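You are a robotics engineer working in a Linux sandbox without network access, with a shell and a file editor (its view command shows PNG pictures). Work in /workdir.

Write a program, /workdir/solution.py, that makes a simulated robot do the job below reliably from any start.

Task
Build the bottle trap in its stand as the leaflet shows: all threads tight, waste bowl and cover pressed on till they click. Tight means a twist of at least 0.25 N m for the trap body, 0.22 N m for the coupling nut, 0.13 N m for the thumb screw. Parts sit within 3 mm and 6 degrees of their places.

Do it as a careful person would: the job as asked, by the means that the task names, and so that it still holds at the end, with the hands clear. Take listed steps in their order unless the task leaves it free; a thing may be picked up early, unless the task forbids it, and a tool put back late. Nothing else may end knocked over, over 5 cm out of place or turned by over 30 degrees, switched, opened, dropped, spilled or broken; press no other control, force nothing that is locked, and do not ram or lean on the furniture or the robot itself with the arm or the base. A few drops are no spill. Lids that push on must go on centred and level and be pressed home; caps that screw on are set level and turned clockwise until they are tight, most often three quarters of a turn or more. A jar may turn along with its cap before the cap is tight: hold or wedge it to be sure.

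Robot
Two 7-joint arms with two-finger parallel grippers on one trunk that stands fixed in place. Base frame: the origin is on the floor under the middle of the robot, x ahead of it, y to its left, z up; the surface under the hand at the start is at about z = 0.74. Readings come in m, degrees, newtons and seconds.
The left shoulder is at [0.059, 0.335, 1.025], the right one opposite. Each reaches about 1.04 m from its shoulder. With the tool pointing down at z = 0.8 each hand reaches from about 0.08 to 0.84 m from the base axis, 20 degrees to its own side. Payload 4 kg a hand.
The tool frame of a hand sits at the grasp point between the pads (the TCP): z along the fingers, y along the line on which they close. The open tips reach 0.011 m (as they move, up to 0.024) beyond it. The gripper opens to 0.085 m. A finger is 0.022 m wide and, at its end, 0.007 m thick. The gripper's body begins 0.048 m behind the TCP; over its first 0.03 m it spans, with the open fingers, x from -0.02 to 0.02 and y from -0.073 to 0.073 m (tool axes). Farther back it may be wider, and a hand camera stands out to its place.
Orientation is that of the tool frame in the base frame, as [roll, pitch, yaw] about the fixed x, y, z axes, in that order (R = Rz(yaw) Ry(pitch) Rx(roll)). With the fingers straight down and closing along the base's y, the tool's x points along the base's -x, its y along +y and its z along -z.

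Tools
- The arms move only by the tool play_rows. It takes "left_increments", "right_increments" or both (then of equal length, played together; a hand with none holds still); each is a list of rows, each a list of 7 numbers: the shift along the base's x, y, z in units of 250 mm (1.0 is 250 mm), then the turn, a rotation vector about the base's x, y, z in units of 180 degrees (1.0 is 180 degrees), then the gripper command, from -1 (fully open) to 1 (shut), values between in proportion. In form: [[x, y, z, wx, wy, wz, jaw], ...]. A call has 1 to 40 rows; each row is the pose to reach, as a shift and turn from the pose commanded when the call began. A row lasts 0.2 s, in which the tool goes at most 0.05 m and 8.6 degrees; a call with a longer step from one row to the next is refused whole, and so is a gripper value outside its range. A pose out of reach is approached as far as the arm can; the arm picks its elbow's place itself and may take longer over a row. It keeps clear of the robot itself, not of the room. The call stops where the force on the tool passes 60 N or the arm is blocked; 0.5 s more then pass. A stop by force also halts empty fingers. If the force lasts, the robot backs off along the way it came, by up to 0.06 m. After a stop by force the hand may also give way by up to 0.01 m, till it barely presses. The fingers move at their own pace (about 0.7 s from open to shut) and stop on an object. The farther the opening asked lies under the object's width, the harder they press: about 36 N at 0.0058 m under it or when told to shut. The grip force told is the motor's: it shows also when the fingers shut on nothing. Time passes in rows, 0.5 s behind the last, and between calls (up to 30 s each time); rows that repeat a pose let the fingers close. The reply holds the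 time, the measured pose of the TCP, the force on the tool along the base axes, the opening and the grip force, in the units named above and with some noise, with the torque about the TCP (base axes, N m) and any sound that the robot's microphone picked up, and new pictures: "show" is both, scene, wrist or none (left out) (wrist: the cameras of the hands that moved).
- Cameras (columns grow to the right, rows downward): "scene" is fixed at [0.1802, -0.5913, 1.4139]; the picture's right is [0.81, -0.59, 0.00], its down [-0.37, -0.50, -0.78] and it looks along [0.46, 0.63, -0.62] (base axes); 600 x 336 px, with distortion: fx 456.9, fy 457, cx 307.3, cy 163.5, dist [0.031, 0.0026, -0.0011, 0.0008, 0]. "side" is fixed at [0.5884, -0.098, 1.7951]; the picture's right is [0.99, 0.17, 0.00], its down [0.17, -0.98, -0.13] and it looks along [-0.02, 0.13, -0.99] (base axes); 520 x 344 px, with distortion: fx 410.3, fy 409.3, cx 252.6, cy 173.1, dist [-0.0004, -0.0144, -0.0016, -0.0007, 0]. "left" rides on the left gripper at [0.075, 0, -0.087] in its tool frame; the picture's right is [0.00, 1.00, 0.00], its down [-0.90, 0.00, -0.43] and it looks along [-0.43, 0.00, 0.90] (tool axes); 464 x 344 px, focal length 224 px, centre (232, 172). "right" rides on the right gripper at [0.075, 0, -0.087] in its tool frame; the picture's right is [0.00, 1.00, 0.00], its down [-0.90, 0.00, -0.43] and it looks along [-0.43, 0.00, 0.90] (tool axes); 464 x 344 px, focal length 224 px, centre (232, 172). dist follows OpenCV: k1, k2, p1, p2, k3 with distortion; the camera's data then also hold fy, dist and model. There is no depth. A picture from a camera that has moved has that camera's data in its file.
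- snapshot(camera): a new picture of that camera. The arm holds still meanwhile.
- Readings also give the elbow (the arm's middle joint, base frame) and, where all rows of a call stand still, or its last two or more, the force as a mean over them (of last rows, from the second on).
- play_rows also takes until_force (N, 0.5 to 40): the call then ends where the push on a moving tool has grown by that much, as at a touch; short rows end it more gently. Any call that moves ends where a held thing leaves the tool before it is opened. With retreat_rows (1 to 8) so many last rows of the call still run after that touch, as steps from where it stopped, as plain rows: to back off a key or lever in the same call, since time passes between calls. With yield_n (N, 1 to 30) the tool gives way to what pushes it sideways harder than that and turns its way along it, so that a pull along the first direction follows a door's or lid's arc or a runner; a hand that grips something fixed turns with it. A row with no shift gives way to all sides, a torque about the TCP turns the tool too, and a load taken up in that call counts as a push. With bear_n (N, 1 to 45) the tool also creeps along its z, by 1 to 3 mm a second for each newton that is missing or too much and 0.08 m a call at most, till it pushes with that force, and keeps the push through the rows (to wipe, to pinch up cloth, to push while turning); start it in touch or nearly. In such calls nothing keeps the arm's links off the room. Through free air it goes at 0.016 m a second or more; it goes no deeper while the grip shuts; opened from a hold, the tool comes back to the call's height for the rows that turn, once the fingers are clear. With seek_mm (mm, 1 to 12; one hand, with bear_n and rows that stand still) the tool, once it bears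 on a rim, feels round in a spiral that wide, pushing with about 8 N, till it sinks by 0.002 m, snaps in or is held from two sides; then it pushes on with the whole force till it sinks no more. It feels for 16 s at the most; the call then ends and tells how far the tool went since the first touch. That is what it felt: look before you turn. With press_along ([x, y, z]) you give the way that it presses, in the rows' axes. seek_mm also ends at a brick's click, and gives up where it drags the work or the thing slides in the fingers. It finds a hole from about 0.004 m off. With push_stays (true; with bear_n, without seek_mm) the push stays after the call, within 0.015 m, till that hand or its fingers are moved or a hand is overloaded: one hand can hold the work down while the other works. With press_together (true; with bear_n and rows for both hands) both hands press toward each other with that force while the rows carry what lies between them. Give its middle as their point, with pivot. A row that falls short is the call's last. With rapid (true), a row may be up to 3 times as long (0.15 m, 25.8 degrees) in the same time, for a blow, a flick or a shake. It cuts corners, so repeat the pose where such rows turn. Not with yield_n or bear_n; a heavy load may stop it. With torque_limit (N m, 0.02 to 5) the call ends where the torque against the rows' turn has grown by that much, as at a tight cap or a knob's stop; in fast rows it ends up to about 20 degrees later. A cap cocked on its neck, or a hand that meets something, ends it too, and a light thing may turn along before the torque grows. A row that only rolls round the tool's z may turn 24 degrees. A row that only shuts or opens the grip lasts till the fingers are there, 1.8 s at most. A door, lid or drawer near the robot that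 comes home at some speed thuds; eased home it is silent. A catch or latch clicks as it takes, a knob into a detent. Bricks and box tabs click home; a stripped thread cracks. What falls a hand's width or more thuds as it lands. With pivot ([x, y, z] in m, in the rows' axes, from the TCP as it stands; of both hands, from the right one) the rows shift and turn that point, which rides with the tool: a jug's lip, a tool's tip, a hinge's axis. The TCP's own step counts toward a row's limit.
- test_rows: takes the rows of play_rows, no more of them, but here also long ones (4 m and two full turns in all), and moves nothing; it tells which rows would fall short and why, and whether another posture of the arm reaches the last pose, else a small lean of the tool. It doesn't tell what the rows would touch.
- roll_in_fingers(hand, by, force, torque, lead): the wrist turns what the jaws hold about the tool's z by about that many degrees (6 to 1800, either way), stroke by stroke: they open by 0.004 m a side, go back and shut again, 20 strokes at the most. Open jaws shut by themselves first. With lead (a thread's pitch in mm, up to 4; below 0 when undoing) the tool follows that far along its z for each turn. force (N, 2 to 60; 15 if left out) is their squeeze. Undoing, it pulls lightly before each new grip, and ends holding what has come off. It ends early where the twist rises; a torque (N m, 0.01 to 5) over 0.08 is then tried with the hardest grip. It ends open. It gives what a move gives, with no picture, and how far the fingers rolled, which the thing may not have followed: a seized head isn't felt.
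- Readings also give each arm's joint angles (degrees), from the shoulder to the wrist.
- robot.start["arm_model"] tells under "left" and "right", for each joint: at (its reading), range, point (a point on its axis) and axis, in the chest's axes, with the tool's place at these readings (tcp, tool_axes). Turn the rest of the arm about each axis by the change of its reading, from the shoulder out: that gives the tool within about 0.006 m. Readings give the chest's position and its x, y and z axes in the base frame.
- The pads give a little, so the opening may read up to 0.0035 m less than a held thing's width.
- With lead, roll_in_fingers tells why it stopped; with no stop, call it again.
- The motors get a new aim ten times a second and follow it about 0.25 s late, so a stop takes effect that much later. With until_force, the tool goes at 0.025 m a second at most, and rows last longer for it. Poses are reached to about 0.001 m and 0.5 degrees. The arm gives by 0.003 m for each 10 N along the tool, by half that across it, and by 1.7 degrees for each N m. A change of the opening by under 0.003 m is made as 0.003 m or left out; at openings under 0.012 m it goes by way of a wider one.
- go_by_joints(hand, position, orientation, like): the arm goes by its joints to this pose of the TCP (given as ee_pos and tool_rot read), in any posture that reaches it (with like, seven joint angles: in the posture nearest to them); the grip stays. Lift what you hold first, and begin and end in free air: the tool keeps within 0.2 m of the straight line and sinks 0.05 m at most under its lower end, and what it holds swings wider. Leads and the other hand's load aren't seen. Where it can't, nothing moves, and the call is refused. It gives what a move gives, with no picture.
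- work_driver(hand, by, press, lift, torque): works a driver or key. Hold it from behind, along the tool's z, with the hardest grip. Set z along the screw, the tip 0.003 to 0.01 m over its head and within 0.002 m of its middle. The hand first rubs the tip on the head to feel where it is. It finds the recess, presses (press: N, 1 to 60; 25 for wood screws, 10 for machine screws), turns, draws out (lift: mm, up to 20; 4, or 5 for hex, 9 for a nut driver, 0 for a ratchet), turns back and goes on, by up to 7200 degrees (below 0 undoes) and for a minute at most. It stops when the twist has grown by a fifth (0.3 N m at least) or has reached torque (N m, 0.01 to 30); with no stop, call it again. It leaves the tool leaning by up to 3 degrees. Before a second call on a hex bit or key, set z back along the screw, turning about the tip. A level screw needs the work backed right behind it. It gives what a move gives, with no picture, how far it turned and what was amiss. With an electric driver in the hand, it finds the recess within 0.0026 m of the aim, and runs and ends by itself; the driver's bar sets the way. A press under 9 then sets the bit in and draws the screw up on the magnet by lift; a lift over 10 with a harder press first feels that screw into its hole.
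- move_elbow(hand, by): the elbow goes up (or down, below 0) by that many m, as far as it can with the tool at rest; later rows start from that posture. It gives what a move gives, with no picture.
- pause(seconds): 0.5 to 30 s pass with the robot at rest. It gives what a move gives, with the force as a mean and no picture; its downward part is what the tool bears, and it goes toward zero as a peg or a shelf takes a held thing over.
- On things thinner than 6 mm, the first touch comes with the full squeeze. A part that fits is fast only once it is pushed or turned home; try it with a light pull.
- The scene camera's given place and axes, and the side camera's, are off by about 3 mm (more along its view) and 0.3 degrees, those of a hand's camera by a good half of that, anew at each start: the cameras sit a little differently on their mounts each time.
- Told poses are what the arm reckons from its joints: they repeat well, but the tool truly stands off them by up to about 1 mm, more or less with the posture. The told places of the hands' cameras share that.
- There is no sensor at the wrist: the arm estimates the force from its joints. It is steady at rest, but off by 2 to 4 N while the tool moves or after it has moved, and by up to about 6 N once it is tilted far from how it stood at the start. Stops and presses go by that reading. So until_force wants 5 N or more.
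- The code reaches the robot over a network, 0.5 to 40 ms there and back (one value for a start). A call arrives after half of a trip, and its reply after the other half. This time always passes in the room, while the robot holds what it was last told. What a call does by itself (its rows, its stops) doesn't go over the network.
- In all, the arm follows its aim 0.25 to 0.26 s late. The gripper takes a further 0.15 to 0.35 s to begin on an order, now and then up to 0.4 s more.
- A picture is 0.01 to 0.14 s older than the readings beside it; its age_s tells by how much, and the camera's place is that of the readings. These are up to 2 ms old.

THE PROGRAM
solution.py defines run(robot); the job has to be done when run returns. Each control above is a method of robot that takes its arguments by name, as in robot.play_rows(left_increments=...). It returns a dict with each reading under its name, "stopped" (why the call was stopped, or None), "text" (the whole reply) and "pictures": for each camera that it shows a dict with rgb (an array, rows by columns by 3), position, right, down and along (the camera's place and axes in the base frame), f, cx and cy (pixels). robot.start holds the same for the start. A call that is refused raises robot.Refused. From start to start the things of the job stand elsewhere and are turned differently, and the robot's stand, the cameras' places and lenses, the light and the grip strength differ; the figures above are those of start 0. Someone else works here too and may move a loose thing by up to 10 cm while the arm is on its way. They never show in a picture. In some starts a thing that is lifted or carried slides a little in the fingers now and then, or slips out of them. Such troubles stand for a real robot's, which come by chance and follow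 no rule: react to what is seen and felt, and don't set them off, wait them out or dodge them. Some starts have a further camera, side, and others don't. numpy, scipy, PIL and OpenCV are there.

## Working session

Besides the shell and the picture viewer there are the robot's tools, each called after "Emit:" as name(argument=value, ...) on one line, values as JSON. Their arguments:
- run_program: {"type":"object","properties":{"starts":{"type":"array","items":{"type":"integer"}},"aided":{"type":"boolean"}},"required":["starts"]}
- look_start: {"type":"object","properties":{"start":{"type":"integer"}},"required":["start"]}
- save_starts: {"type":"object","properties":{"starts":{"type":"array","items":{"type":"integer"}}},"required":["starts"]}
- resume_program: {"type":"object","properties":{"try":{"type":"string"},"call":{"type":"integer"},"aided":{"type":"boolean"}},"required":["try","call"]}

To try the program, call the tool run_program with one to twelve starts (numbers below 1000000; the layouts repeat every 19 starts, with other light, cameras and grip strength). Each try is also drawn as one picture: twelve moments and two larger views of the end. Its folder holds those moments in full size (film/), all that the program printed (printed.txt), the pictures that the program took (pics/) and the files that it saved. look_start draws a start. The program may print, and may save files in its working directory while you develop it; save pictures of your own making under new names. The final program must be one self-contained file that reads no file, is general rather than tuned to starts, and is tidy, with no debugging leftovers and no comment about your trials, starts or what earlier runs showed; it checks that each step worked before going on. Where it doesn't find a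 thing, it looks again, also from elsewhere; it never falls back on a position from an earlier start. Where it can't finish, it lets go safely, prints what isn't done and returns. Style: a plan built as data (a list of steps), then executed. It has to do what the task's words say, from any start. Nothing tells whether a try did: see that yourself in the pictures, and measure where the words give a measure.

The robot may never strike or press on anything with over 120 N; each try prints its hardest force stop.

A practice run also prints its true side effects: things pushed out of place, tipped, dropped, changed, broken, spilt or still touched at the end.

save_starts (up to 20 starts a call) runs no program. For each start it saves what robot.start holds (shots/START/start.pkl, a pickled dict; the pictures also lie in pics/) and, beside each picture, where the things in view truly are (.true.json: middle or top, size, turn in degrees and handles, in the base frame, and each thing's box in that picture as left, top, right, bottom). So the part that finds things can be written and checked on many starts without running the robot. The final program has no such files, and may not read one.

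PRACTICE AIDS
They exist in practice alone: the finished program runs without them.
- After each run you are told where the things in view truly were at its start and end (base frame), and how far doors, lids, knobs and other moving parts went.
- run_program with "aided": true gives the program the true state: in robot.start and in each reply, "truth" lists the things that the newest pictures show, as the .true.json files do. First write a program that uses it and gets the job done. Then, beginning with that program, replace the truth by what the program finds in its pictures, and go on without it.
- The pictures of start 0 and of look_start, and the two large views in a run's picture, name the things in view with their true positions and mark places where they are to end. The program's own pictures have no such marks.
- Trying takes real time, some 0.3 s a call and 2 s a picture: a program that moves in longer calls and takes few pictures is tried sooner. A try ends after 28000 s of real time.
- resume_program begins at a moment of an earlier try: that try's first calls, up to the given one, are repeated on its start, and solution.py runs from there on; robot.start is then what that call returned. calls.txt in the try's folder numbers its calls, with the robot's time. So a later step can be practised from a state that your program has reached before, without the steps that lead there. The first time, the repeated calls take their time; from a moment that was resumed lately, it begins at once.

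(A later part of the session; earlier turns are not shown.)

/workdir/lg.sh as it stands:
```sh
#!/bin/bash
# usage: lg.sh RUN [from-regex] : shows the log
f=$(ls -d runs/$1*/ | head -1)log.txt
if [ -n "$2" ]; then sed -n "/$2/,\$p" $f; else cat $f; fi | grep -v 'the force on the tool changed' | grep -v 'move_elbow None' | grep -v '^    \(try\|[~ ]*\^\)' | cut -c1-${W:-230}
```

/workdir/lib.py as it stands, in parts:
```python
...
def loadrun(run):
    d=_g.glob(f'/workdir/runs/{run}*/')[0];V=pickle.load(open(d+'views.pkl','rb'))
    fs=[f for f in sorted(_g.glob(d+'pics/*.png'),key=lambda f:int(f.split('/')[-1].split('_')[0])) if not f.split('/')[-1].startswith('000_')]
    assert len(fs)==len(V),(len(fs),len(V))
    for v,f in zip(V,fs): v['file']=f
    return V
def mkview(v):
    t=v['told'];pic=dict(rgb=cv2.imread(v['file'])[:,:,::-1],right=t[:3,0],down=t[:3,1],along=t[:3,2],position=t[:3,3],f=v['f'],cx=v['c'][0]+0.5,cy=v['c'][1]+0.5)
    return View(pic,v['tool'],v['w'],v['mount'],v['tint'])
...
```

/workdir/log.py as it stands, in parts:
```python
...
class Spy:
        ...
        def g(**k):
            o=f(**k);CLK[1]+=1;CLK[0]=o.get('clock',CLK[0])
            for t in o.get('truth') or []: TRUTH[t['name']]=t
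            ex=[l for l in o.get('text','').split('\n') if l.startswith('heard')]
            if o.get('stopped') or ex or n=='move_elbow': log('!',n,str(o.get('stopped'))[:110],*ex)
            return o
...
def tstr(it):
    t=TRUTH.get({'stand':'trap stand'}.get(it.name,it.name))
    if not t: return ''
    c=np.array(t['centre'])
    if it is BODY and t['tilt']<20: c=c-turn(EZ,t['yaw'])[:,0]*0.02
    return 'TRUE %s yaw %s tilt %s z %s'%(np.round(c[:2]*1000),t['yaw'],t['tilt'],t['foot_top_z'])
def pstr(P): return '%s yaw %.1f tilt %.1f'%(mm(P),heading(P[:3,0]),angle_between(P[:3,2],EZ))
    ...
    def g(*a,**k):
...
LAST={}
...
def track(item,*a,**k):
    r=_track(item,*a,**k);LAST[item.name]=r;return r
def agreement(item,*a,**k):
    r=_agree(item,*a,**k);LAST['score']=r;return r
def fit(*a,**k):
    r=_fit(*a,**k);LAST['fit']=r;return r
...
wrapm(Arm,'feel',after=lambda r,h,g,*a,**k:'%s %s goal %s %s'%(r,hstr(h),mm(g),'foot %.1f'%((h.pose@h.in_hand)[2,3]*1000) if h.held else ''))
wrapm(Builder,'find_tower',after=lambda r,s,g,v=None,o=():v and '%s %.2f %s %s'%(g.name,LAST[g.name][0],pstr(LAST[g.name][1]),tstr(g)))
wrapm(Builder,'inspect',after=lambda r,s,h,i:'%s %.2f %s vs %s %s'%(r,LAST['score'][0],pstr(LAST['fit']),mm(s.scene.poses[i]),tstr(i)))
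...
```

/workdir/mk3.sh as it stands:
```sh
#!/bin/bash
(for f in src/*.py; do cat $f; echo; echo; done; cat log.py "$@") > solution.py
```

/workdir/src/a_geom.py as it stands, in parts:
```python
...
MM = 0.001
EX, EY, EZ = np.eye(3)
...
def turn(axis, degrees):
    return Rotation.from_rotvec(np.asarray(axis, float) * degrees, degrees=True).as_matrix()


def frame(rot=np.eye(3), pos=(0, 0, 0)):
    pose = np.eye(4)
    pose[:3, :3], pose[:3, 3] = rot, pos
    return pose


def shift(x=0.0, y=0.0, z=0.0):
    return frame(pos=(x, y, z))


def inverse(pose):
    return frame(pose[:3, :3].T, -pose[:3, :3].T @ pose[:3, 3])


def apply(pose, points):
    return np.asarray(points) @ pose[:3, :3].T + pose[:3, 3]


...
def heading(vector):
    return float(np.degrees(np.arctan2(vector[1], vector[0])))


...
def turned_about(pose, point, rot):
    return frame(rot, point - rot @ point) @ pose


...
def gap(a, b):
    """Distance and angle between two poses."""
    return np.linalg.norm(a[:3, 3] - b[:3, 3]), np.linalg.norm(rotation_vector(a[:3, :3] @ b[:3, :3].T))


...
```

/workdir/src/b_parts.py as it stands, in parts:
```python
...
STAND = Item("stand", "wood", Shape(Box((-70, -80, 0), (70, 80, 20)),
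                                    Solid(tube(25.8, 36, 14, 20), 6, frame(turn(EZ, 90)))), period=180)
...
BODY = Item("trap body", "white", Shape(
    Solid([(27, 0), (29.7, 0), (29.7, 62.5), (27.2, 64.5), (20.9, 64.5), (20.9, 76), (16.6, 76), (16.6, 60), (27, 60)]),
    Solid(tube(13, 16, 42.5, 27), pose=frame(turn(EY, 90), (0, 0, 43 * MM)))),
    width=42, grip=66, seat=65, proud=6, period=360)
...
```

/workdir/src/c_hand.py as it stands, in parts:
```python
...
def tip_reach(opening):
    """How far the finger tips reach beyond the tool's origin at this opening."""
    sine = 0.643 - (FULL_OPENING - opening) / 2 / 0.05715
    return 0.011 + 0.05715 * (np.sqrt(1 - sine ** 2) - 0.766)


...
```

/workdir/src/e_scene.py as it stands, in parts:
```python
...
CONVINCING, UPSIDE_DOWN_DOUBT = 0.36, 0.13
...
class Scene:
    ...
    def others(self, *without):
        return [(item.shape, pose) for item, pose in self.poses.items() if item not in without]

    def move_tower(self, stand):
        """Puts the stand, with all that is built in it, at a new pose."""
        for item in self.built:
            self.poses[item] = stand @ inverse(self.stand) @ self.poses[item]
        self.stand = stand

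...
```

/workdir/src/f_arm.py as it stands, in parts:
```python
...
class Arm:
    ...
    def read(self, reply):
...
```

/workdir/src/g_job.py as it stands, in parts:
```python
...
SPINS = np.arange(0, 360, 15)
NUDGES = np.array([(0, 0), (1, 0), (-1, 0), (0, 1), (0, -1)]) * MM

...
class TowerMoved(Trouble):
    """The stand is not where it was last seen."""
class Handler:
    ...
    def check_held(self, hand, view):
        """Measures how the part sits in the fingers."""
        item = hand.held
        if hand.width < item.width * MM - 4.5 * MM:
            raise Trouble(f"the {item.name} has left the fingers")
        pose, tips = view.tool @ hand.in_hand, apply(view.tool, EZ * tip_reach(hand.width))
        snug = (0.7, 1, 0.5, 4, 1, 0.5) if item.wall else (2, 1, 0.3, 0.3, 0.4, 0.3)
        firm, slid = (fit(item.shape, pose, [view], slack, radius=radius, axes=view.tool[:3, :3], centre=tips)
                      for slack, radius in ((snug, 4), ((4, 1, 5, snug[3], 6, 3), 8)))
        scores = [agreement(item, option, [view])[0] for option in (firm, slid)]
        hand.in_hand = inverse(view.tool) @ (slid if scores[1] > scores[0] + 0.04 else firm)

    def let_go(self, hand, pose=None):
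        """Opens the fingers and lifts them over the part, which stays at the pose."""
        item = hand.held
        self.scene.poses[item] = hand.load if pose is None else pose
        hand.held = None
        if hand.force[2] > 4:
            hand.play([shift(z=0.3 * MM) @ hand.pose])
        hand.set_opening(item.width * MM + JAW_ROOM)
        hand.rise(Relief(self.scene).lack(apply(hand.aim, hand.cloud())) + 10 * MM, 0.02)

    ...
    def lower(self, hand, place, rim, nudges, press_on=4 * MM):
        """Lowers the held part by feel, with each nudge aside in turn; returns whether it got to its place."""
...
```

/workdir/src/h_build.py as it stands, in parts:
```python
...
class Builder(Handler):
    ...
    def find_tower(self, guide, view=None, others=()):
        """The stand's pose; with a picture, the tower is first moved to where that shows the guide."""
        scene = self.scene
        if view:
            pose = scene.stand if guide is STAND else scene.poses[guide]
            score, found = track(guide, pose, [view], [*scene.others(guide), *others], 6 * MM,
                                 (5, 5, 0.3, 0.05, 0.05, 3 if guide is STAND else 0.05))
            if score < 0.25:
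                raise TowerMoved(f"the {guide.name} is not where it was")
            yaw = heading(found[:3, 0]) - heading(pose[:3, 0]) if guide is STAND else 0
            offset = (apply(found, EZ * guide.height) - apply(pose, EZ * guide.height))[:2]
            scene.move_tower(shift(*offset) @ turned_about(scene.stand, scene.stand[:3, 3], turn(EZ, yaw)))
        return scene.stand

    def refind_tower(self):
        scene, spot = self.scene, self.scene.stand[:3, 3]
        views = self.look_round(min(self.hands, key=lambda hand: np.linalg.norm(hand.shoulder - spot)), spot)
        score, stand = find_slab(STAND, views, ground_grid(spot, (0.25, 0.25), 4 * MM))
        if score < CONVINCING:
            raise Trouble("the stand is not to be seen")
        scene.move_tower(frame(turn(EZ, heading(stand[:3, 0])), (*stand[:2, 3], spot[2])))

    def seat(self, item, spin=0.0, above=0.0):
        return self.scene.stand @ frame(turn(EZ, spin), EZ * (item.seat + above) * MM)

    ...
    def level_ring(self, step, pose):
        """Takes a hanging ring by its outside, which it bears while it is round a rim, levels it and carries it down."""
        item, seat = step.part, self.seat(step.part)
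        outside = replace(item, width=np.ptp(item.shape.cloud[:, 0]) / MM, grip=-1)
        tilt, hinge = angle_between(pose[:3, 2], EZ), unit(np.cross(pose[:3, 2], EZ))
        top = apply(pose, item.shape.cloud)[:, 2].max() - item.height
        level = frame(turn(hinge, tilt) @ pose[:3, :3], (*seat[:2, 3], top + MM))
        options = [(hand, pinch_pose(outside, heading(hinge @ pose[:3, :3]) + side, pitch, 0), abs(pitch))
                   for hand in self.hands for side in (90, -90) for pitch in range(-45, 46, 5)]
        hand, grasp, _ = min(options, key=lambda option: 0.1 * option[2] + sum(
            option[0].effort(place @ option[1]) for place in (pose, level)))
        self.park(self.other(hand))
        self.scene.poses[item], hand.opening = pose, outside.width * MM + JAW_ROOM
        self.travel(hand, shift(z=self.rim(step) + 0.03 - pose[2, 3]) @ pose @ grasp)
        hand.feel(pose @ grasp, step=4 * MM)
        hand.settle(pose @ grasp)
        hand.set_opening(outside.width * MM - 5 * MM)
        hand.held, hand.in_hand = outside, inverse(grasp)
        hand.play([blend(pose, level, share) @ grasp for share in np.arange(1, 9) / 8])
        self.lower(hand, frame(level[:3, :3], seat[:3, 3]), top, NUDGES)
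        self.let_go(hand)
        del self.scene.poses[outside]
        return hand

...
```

View /workdir/v/a.png

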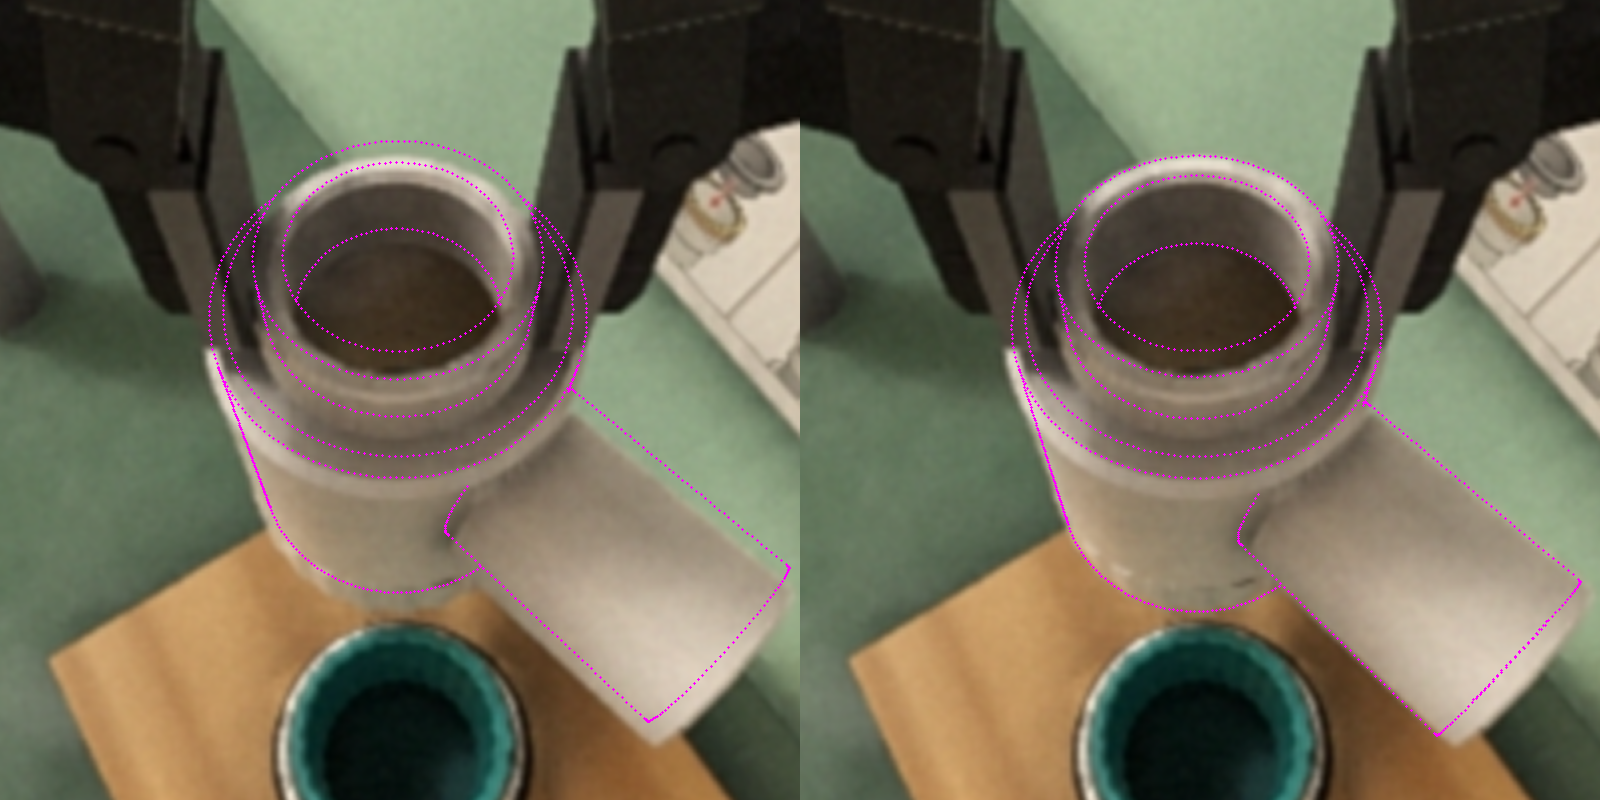

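```bash
cd /workdir; ./lg.sh 040 | sed -n '18,50p'; cat > t1.py <<'E'
from lib import *
V=loadrun('040');v=V[-1];w=mkview(v)
P=w.tool@v['in_hand'];item=BODY
def held_pose(item,pose,view):
    axes,tips=view.tool[:3,:3],apply(view.tool,EZ*tip_reach(view.opening))
    moves=np.array([(x,0,z) for x in range(-10,11) for z in range(-4,13)])*MM
    opts=[]
    for tilt in (0,3,-3,6,-6,10,-10,15,-15):
        q=turned_about(pose,tips,turn(axes[:,1],tilt))
        sc=agreement(item,q,[view],(),moves@axes.T)
        i=sc.argmax();q=shift(*(axes@moves[i]))@q
        f=fit(item.shape,q,[view],(1,0.7,1,0.3,1.5,2),radius=2.5,axes=axes,centre=tips)
        print(tilt,moves[i]*1000,sc[i].round(3),(inverse(view.tool)@f)[:3,3]*1000,(inverse(view.tool)@f)[:3,2]*57.3,agreement(item,f,[view]))
t=time.time();held_pose(item,P,w);print(time.time()-t)
E
python t1.py
```

```text
      waste gasket   0.61 [ 551.5 -128.9  763.3] yaw -0.0 tilt 0.0 TRUE [ 551. -129.] yaw -90.0 tilt 0 z [0.763, 0.768]
      cup seal       0.52 [640.8 130.  763. ] yaw 0.0 tilt 0.1 TRUE [641. 131.] yaw -90.0 tilt 0 z [0.763, 0.768]
 stand [586.3   0.7 756. ] yaw 0.1 tilt 0.0TRUE [586.   1.] yaw -90.0 tilt 0 z [0.756, 0.79]
  45  106.5  insert ==== trap cup
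  45  106.5    choose: left pitch 0 posture [ 0.46 40.9   3.52] -> [ 0.64 66.37 -2.43]
  48  111.3      confirm: 0.69/0.76 [460.4 129.9 756.2] yaw 59.4 tilt 0.2 TRUE [461. 131.] yaw -90.0 tilt 0 z [0.756, 0.814]
  51  113.5      confirm: 0.68/0.76 [460.1 130.  756.2] yaw 59.4 tilt 0.2 TRUE [461. 131.] yaw -90.0 tilt 0 z [0.756, 0.814]
  59  120.3      feel: False l [459.7 130.3 819.8] F[-1.4 -1.1  2.3] T[ 0.2  -0.17  0.16] w 62.0 g 0 goal [460.  130.1 820.9] 
  68  128.6    pick: l [459.8 130.4 851.1] F[-1.2 -0.6 -0.9] T[ 0.02 -0.2   0.03] w 51.2 g 36
  71  132.2    check_held: in hand [ 1.   1.4 64.9] axis [  0.02   0.31 -57.3 ] | [537.8  26.4 802.4] yaw 60.0 tilt 0.5 TRUE [539.  28.] yaw -89.0 tilt 1 z [0.802, 0.86]
  71  132.2    find_tower: stand 0.81 [585.7   0.1 756. ] yaw 0.2 tilt 0.0 TRUE [586.   1.] yaw -90.0 tilt 0 z [0.756, 0.79]
  81  142.4    feel: True l [585.5   2.3 841.3] F[-1.9 -1.5  2. ] T[ 0.2  -0.32  0.2 ] w 51.2 g 36 goal [585.7   2.1 836.9] foot 776.4
  81  142.4    let_go l [585.5   2.3 841.3] F[-1.9 -1.5  2. ] T[ 0.2  -0.32  0.2 ] w 51.2 g 36 part [585.6   0.3 776.4] yaw 60.1 tilt 0.1
  85  145.7    inspect: True 0.68 [585.1   0.4 776.2] yaw 60.3 tilt 0.2 vs [585.7   0.1 776. ] TRUE [586.   2.] yaw -89.0 tilt 0 z [0.776, 0.834]
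  85  145.7  insert ==== hair sieve
  85  145.7    choose: left pitch 0 posture [ 0.51 46.92 -6.83] -> [ 0.64 68.48 -2.58]
  88  149.3      confirm: 0.74/0.79 [459.1  31.  756.6] yaw -0.2 tilt 0.2 TRUE [460.  32.] yaw -22.0 tilt 0 z [0.756, 0.805]
  91  151.4      confirm: 0.72/0.79 [459.2  30.9 756.7] yaw -0.2 tilt 0.2 TRUE [460.  32.] yaw -22.0 tilt 0 z [0.756, 0.805]
  99  157.8      feel: False l [459.6  31.3 818.6] F[-0.3 -0.1  1.8] T[ 0.15 -0.13  0.13] w 55.2 g 0 goal [459.4  31.  819.1] 
 108  166.0    pick: l [459.1  31.  849.2] F[-1.4  0.5 -1.6] T[ 0.   -0.19  0.1 ] w 44.4 g 36
 111  169.0    check_held: in hand [-0.4  1.4 62.6] axis [  0.15   0.06 -57.3 ] | [537.   26.3 846.2] yaw -0.1 tilt 0.2 TRUE [538.  27.] yaw -22.0 tilt 1 z [0.845, 0.895]
 111  169.0    find_tower: trap cup 0.73 [585.4   0.3 776. ] yaw 60.1 tilt 0.0 TRUE [586.   2.] yaw -89.0 tilt 0 z [0.776, 0.834]
 121  180.9    feel: False l [586.    1.2 858.2] F[-1.9  0.1  7.8] T[0.21 0.01 0.09] w 44.4 g 36 goal [586.3   1.4 853.6] foot 795.6
 121  180.9    let_go l [586.    1.2 858.2] F[-1.9  0.1  7.8] T[0.21 0.01 0.09] w 44.4 g 36 part [585.1   0.1 795.6] yaw 0.1 tilt 0.1
 126  185.2    inspect: True 0.72 [585.2   0.3 795.6] yaw 0.1 tilt 0.9 vs [585.4   0.3 795. ] TRUE [586.   1.] yaw -21.0 tilt 0 z [0.795, 0.844]
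 126  185.2  drop_over ==== cup seal
 126  185.2    choose: left pitch 0 posture [ 0.6  55.29 54.22] -> [ 0.62 63.58 40.53]
 129  189.0      confirm: 0.49/0.52 [640.3 130.4 763. ] yaw 0.0 tilt 0.1 TRUE [641. 131.] yaw -90.0 tilt 0 z [0.763, 0.768]
 132  191.3      confirm: 0.50/0.52 [640.2 130.7 763. ] yaw 0.0 tilt 0.1 TRUE [641. 131.] yaw -90.0 tilt 0 z [0.763, 0.768]
 140  199.1      feel: False l [613.8 123.1 789. ] F[ 0.1 -0.1  1.7] T[-0.03  0.05  0.18] w 16.0 g 0 goal [614.  123.7 788.8] 
 149  206.8    pick: l [614.2 123.9 820. ] F[-1.2 -0.5  1. ] T[ 0.09 -0.13  0.08] w 5.2 g 34
 152  209.9    check_held: in hand [  0.  -26.6  25.6] axis [  0.59   0.77 -57.29] | [570.6  52.9 855.8] yaw 0.2 tilt 1.0 TRUE [571.  53.] yaw -90.0 tilt 3 z [0.855, 0.864]
 152  209.9    find_tower: trap cup 0.55 [585.4   0.4 776. ] yaw 60.1 tilt 0.0 TRUE [586.   2.] yaw -89.0 tilt 0 z [0.776, 0.834]
0 [ 4.  0. -1.] 0.705 [ 4.073  0.081 87.345] [  0.037   0.152 -57.3  ] [0.696]
3 [4. 0. 0.] 0.633 [ 5.656 -0.015 88.278] [ -1.476   0.202 -57.281] [0.686]
-3 [ 4.  0. -1.] 0.597 [ 3.346  0.117 87.292] [  0.674   0.146 -57.296] [0.686]
6 [3. 0. 2.] 0.581 [ 8.886 -0.298 90.253] [ -4.889   0.268 -57.09 ] [0.605]
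-6 [ 7.  0. -3.] 0.519 [-0.833  0.242 84.774] [  6.813   0.019 -56.894] [0.509]
10 [2. 0. 2.] 0.546 [13.527 -0.26  89.367] [ -9.95    0.116 -56.429] [0.519]
-10 [ 7.  0. -3.] 0.511 [-3.062  0.097 84.371] [  8.821   0.084 -56.617] [0.51]
15 [0. 0. 2.] 0.48 [17.541 -0.392 88.236] [-14.971   0.14  -55.31 ] [0.46]
-15 [10.  0. -4.] 0.426 [-7.372  0.282 82.169] [ 15.442  -0.16  -55.18 ] [0.402]
0.8749268054962158
```

```bash
cd /workdir; python - <<'E'
p='src/g_job.py';s=open(p).read()
a=s.index('        pose, tips = view.tool @ hand.in_hand');b=s.index('    def let_go(')
s=s[:a]+'''        pose, axes = view.tool @ hand.in_hand, view.tool[:3, :3]
        tips = apply(view.tool, EZ * tip_reach(hand.width))
        snug = (0.7, 1, 0.5, 4, 1, 0.5) if item.wall else (1.5, 1, 0.3, 0.3, 0.4, 0.3)
        firm = fit(item.shape, pose, [view], snug, axes=axes, centre=tips)
        finds = [(agreement(item, firm, [view])[0] + 0.05, firm)]
        for tilt in (0, 4, -4, 9, -9, 16, -16):
            tilted = turned_about(pose, tips, turn(axes[:, 1], tilt))
            scores = agreement(item, tilted, [view], (), SLIDES @ axes.T) - 4 * np.linalg.norm(SLIDES, axis=1)
            slide = SLIDES[scores.argmax()]
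            slid = fit(item.shape, shift(*(axes @ slide)) @ tilted, [view], (1, 1, 1, snug[3], 1 if tilt else 0.4, 1),
                       radius=2.5, axes=axes, centre=tips)
            finds.append((agreement(item, slid, [view])[0] - 4 * np.linalg.norm(slide) - 0.004 * abs(tilt), slid))
        hand.in_hand = inverse(view.tool) @ max(finds, key=lambda find: find[0])[1]

'''+s[b:]
s=s.replace('NUDGES = ','SLIDES = np.array(list(itertools.product(range(-10, 11), [0], range(-6, 13)))) * MM\nNUDGES = ')
open(p,'w').write(s)
p='src/h_build.py';s=open(p).read()
a=s.index('        if view:\n            pose = scene.stand if guide');b=s.index('    def refind_tower')
s=s[:a]+'''        if view:
            score, stand = track(STAND, scene.stand, [view], [*scene.others(), *others], 8 * MM, (5, 5, 0.3, 0.05, 0.05, 3))
            if score < CONVINCING:
                raise TowerMoved("the stand is not where it was")
            if guide is STAND or np.greater(gap(stand, scene.stand), (2 * MM, 2)).any():
                scene.move_tower(frame(turn(EZ, heading(stand[:3, 0])), (*stand[:2, 3], scene.stand[2, 3])))
            if guide is not STAND:
                pose = scene.poses[guide]
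                found = fit(guide.shape, pose, [view], (2, 2, 0.3, 0.05, 0.05, 0.05), [*scene.others(guide), *others], 3)
                scene.move_tower(shift(*(found - pose)[:2, 3]) @ scene.stand)
        return scene.stand

'''+s[b:]
s=s.replace('''        self.lower(hand, frame(level[:3, :3], seat[:3, 3]), top, NUDGES)
''','''        self.lower(hand, frame(level[:3, :3], seat[:3, 3]), top, NUDGES)
''')
open(p,'w').write(s)
p='log.py';s=open(p).read()
s=s.replace("v and '%s %.2f %s %s'%(g.name,LAST[g.name][0],pstr(LAST[g.name][1]),tstr(g))","v and 'stand %.2f %s | %s %s %s'%(LAST['stand'][0],pstr(LAST['stand'][1]),g.name,pstr(LAST['fit']),tstr(g))")
open(p,'w').write(s)
E
grep -n "def level_ring" -A26 src/h_build.py | tail -8
```

```text
159-        self.lower(hand, frame(level[:3, :3], seat[:3, 3]), top, NUDGES)
160-        self.let_go(hand)
161-        del self.scene.poses[outside]
162-        return hand
163-
164-    # -- threads
165-
166-    def steady(self, hand):
```

```bash
cd /workdir; python - <<'E'
p='src/h_build.py';s=open(p).read()
s=s.replace("self.lower(hand, frame(level[:3, :3], seat[:3, 3]), top, NUDGES)","self.lower(hand, frame(level[:3, :3], seat[:3, 3] + 3 * MM * EZ), top, NUDGES, 7 * MM)")
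open(p,'w').write(s)
E
./mk3.sh
```

```text
(no output)
```

Emit:
run_program(starts=[7], aided=true)

```text
start 7: the program ran to its end; ended at 134 s after 70 calls; force stops 0; side effects: none; picture: runs/041_start7/film.png
truly, at the start (base frame, m): trap cup middle [0.461, 0.131, 0.785], turned -90.0 degrees; hair sieve middle [0.46, 0.032, 0.78], turned -22.0 degrees; cup seal middle [0.641, 0.131, 0.765], turned -90.0 degrees; dip pipe middle [0.551, 0.221, 0.819], turned -90.0 degrees; pipe washer middle [0.461, 0.221, 0.766], turned -90.0 degrees; slip ring middle [0.461, 0.306, 0.765], turned -90.0 degrees; waste gasket middle [0.551, -0.129, 0.765], turned -90.0 degrees; fibre washer middle [0.641, -0.129, 0.765], turned -90.0 degrees; waste strainer middle [0.478, -0.285, 0.765], turned -161.0 degrees; trap body middle [0.641, 0.241, 0.794], turned 90.0 degrees; coupling nut middle [0.544, 0.335, 0.77], turned 14.0 degrees; waste bowl middle [0.461, -0.129, 0.78], turned -90.0 degrees; thumb screw middle [0.492, -0.203, 0.765], turned -143.0 degrees; waste cover middle [0.59, -0.21, 0.765], turned 71.0 degrees; trap stand middle [0.586, 0.001, 0.773], turned -90.0 degrees; trap parts board middle [0.546, 0.001, 0.759], turned -90.0 degrees
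truly, at the end (base frame, m): trap cup middle [0.447, 0.114, 0.785], turned -99.0 degrees; hair sieve middle [0.46, 0.032, 0.78], turned -22.0 degrees; cup seal middle [0.641, 0.131, 0.765], turned -90.0 degrees; dip pipe middle [0.551, 0.221, 0.819], turned -90.0 degrees; pipe washer middle [0.461, 0.221, 0.766], turned -90.0 degrees; slip ring middle [0.461, 0.306, 0.765], turned -90.0 degrees; waste gasket middle [0.551, -0.129, 0.765], turned -90.0 degrees; fibre washer middle [0.641, -0.129, 0.765], turned -90.0 degrees; waste strainer middle [0.478, -0.285, 0.765], turned -161.0 degrees; trap body middle [0.641, 0.241, 0.794], turned 90.0 degrees; coupling nut middle [0.544, 0.335, 0.77], turned 14.0 degrees; waste bowl middle [0.461, -0.129, 0.78], turned -90.0 degrees; thumb screw middle [0.491, -0.201, 0.765], turned 126.0 degrees; waste cover middle [0.59, -0.21, 0.765], turned 71.0 degrees; trap stand middle [0.586, 0.001, 0.773], turned -90.0 degrees; trap parts board middle [0.546, 0.001, 0.759], turned -90.0 degrees
truly, parts that move: brown mailer left inner wall turns from 90 (shut) to 0 (open) degrees: 0 at the start, 0 to 0 on the way, 0 at the end; brown mailer left front ear turns from 90 (shut) to 0 (open) degrees: -0 at the start, -0 to -0 on the way, -0 at the end
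EXC Trouble('the left hand did not arrive (stopped in row 4 (left hand): the held thing left the tool; the commanded pose is now the measured one)')
```

```bash
cd /workdir; ./lg.sh 041 '==== cup seal'
```

```text
(no output)
```

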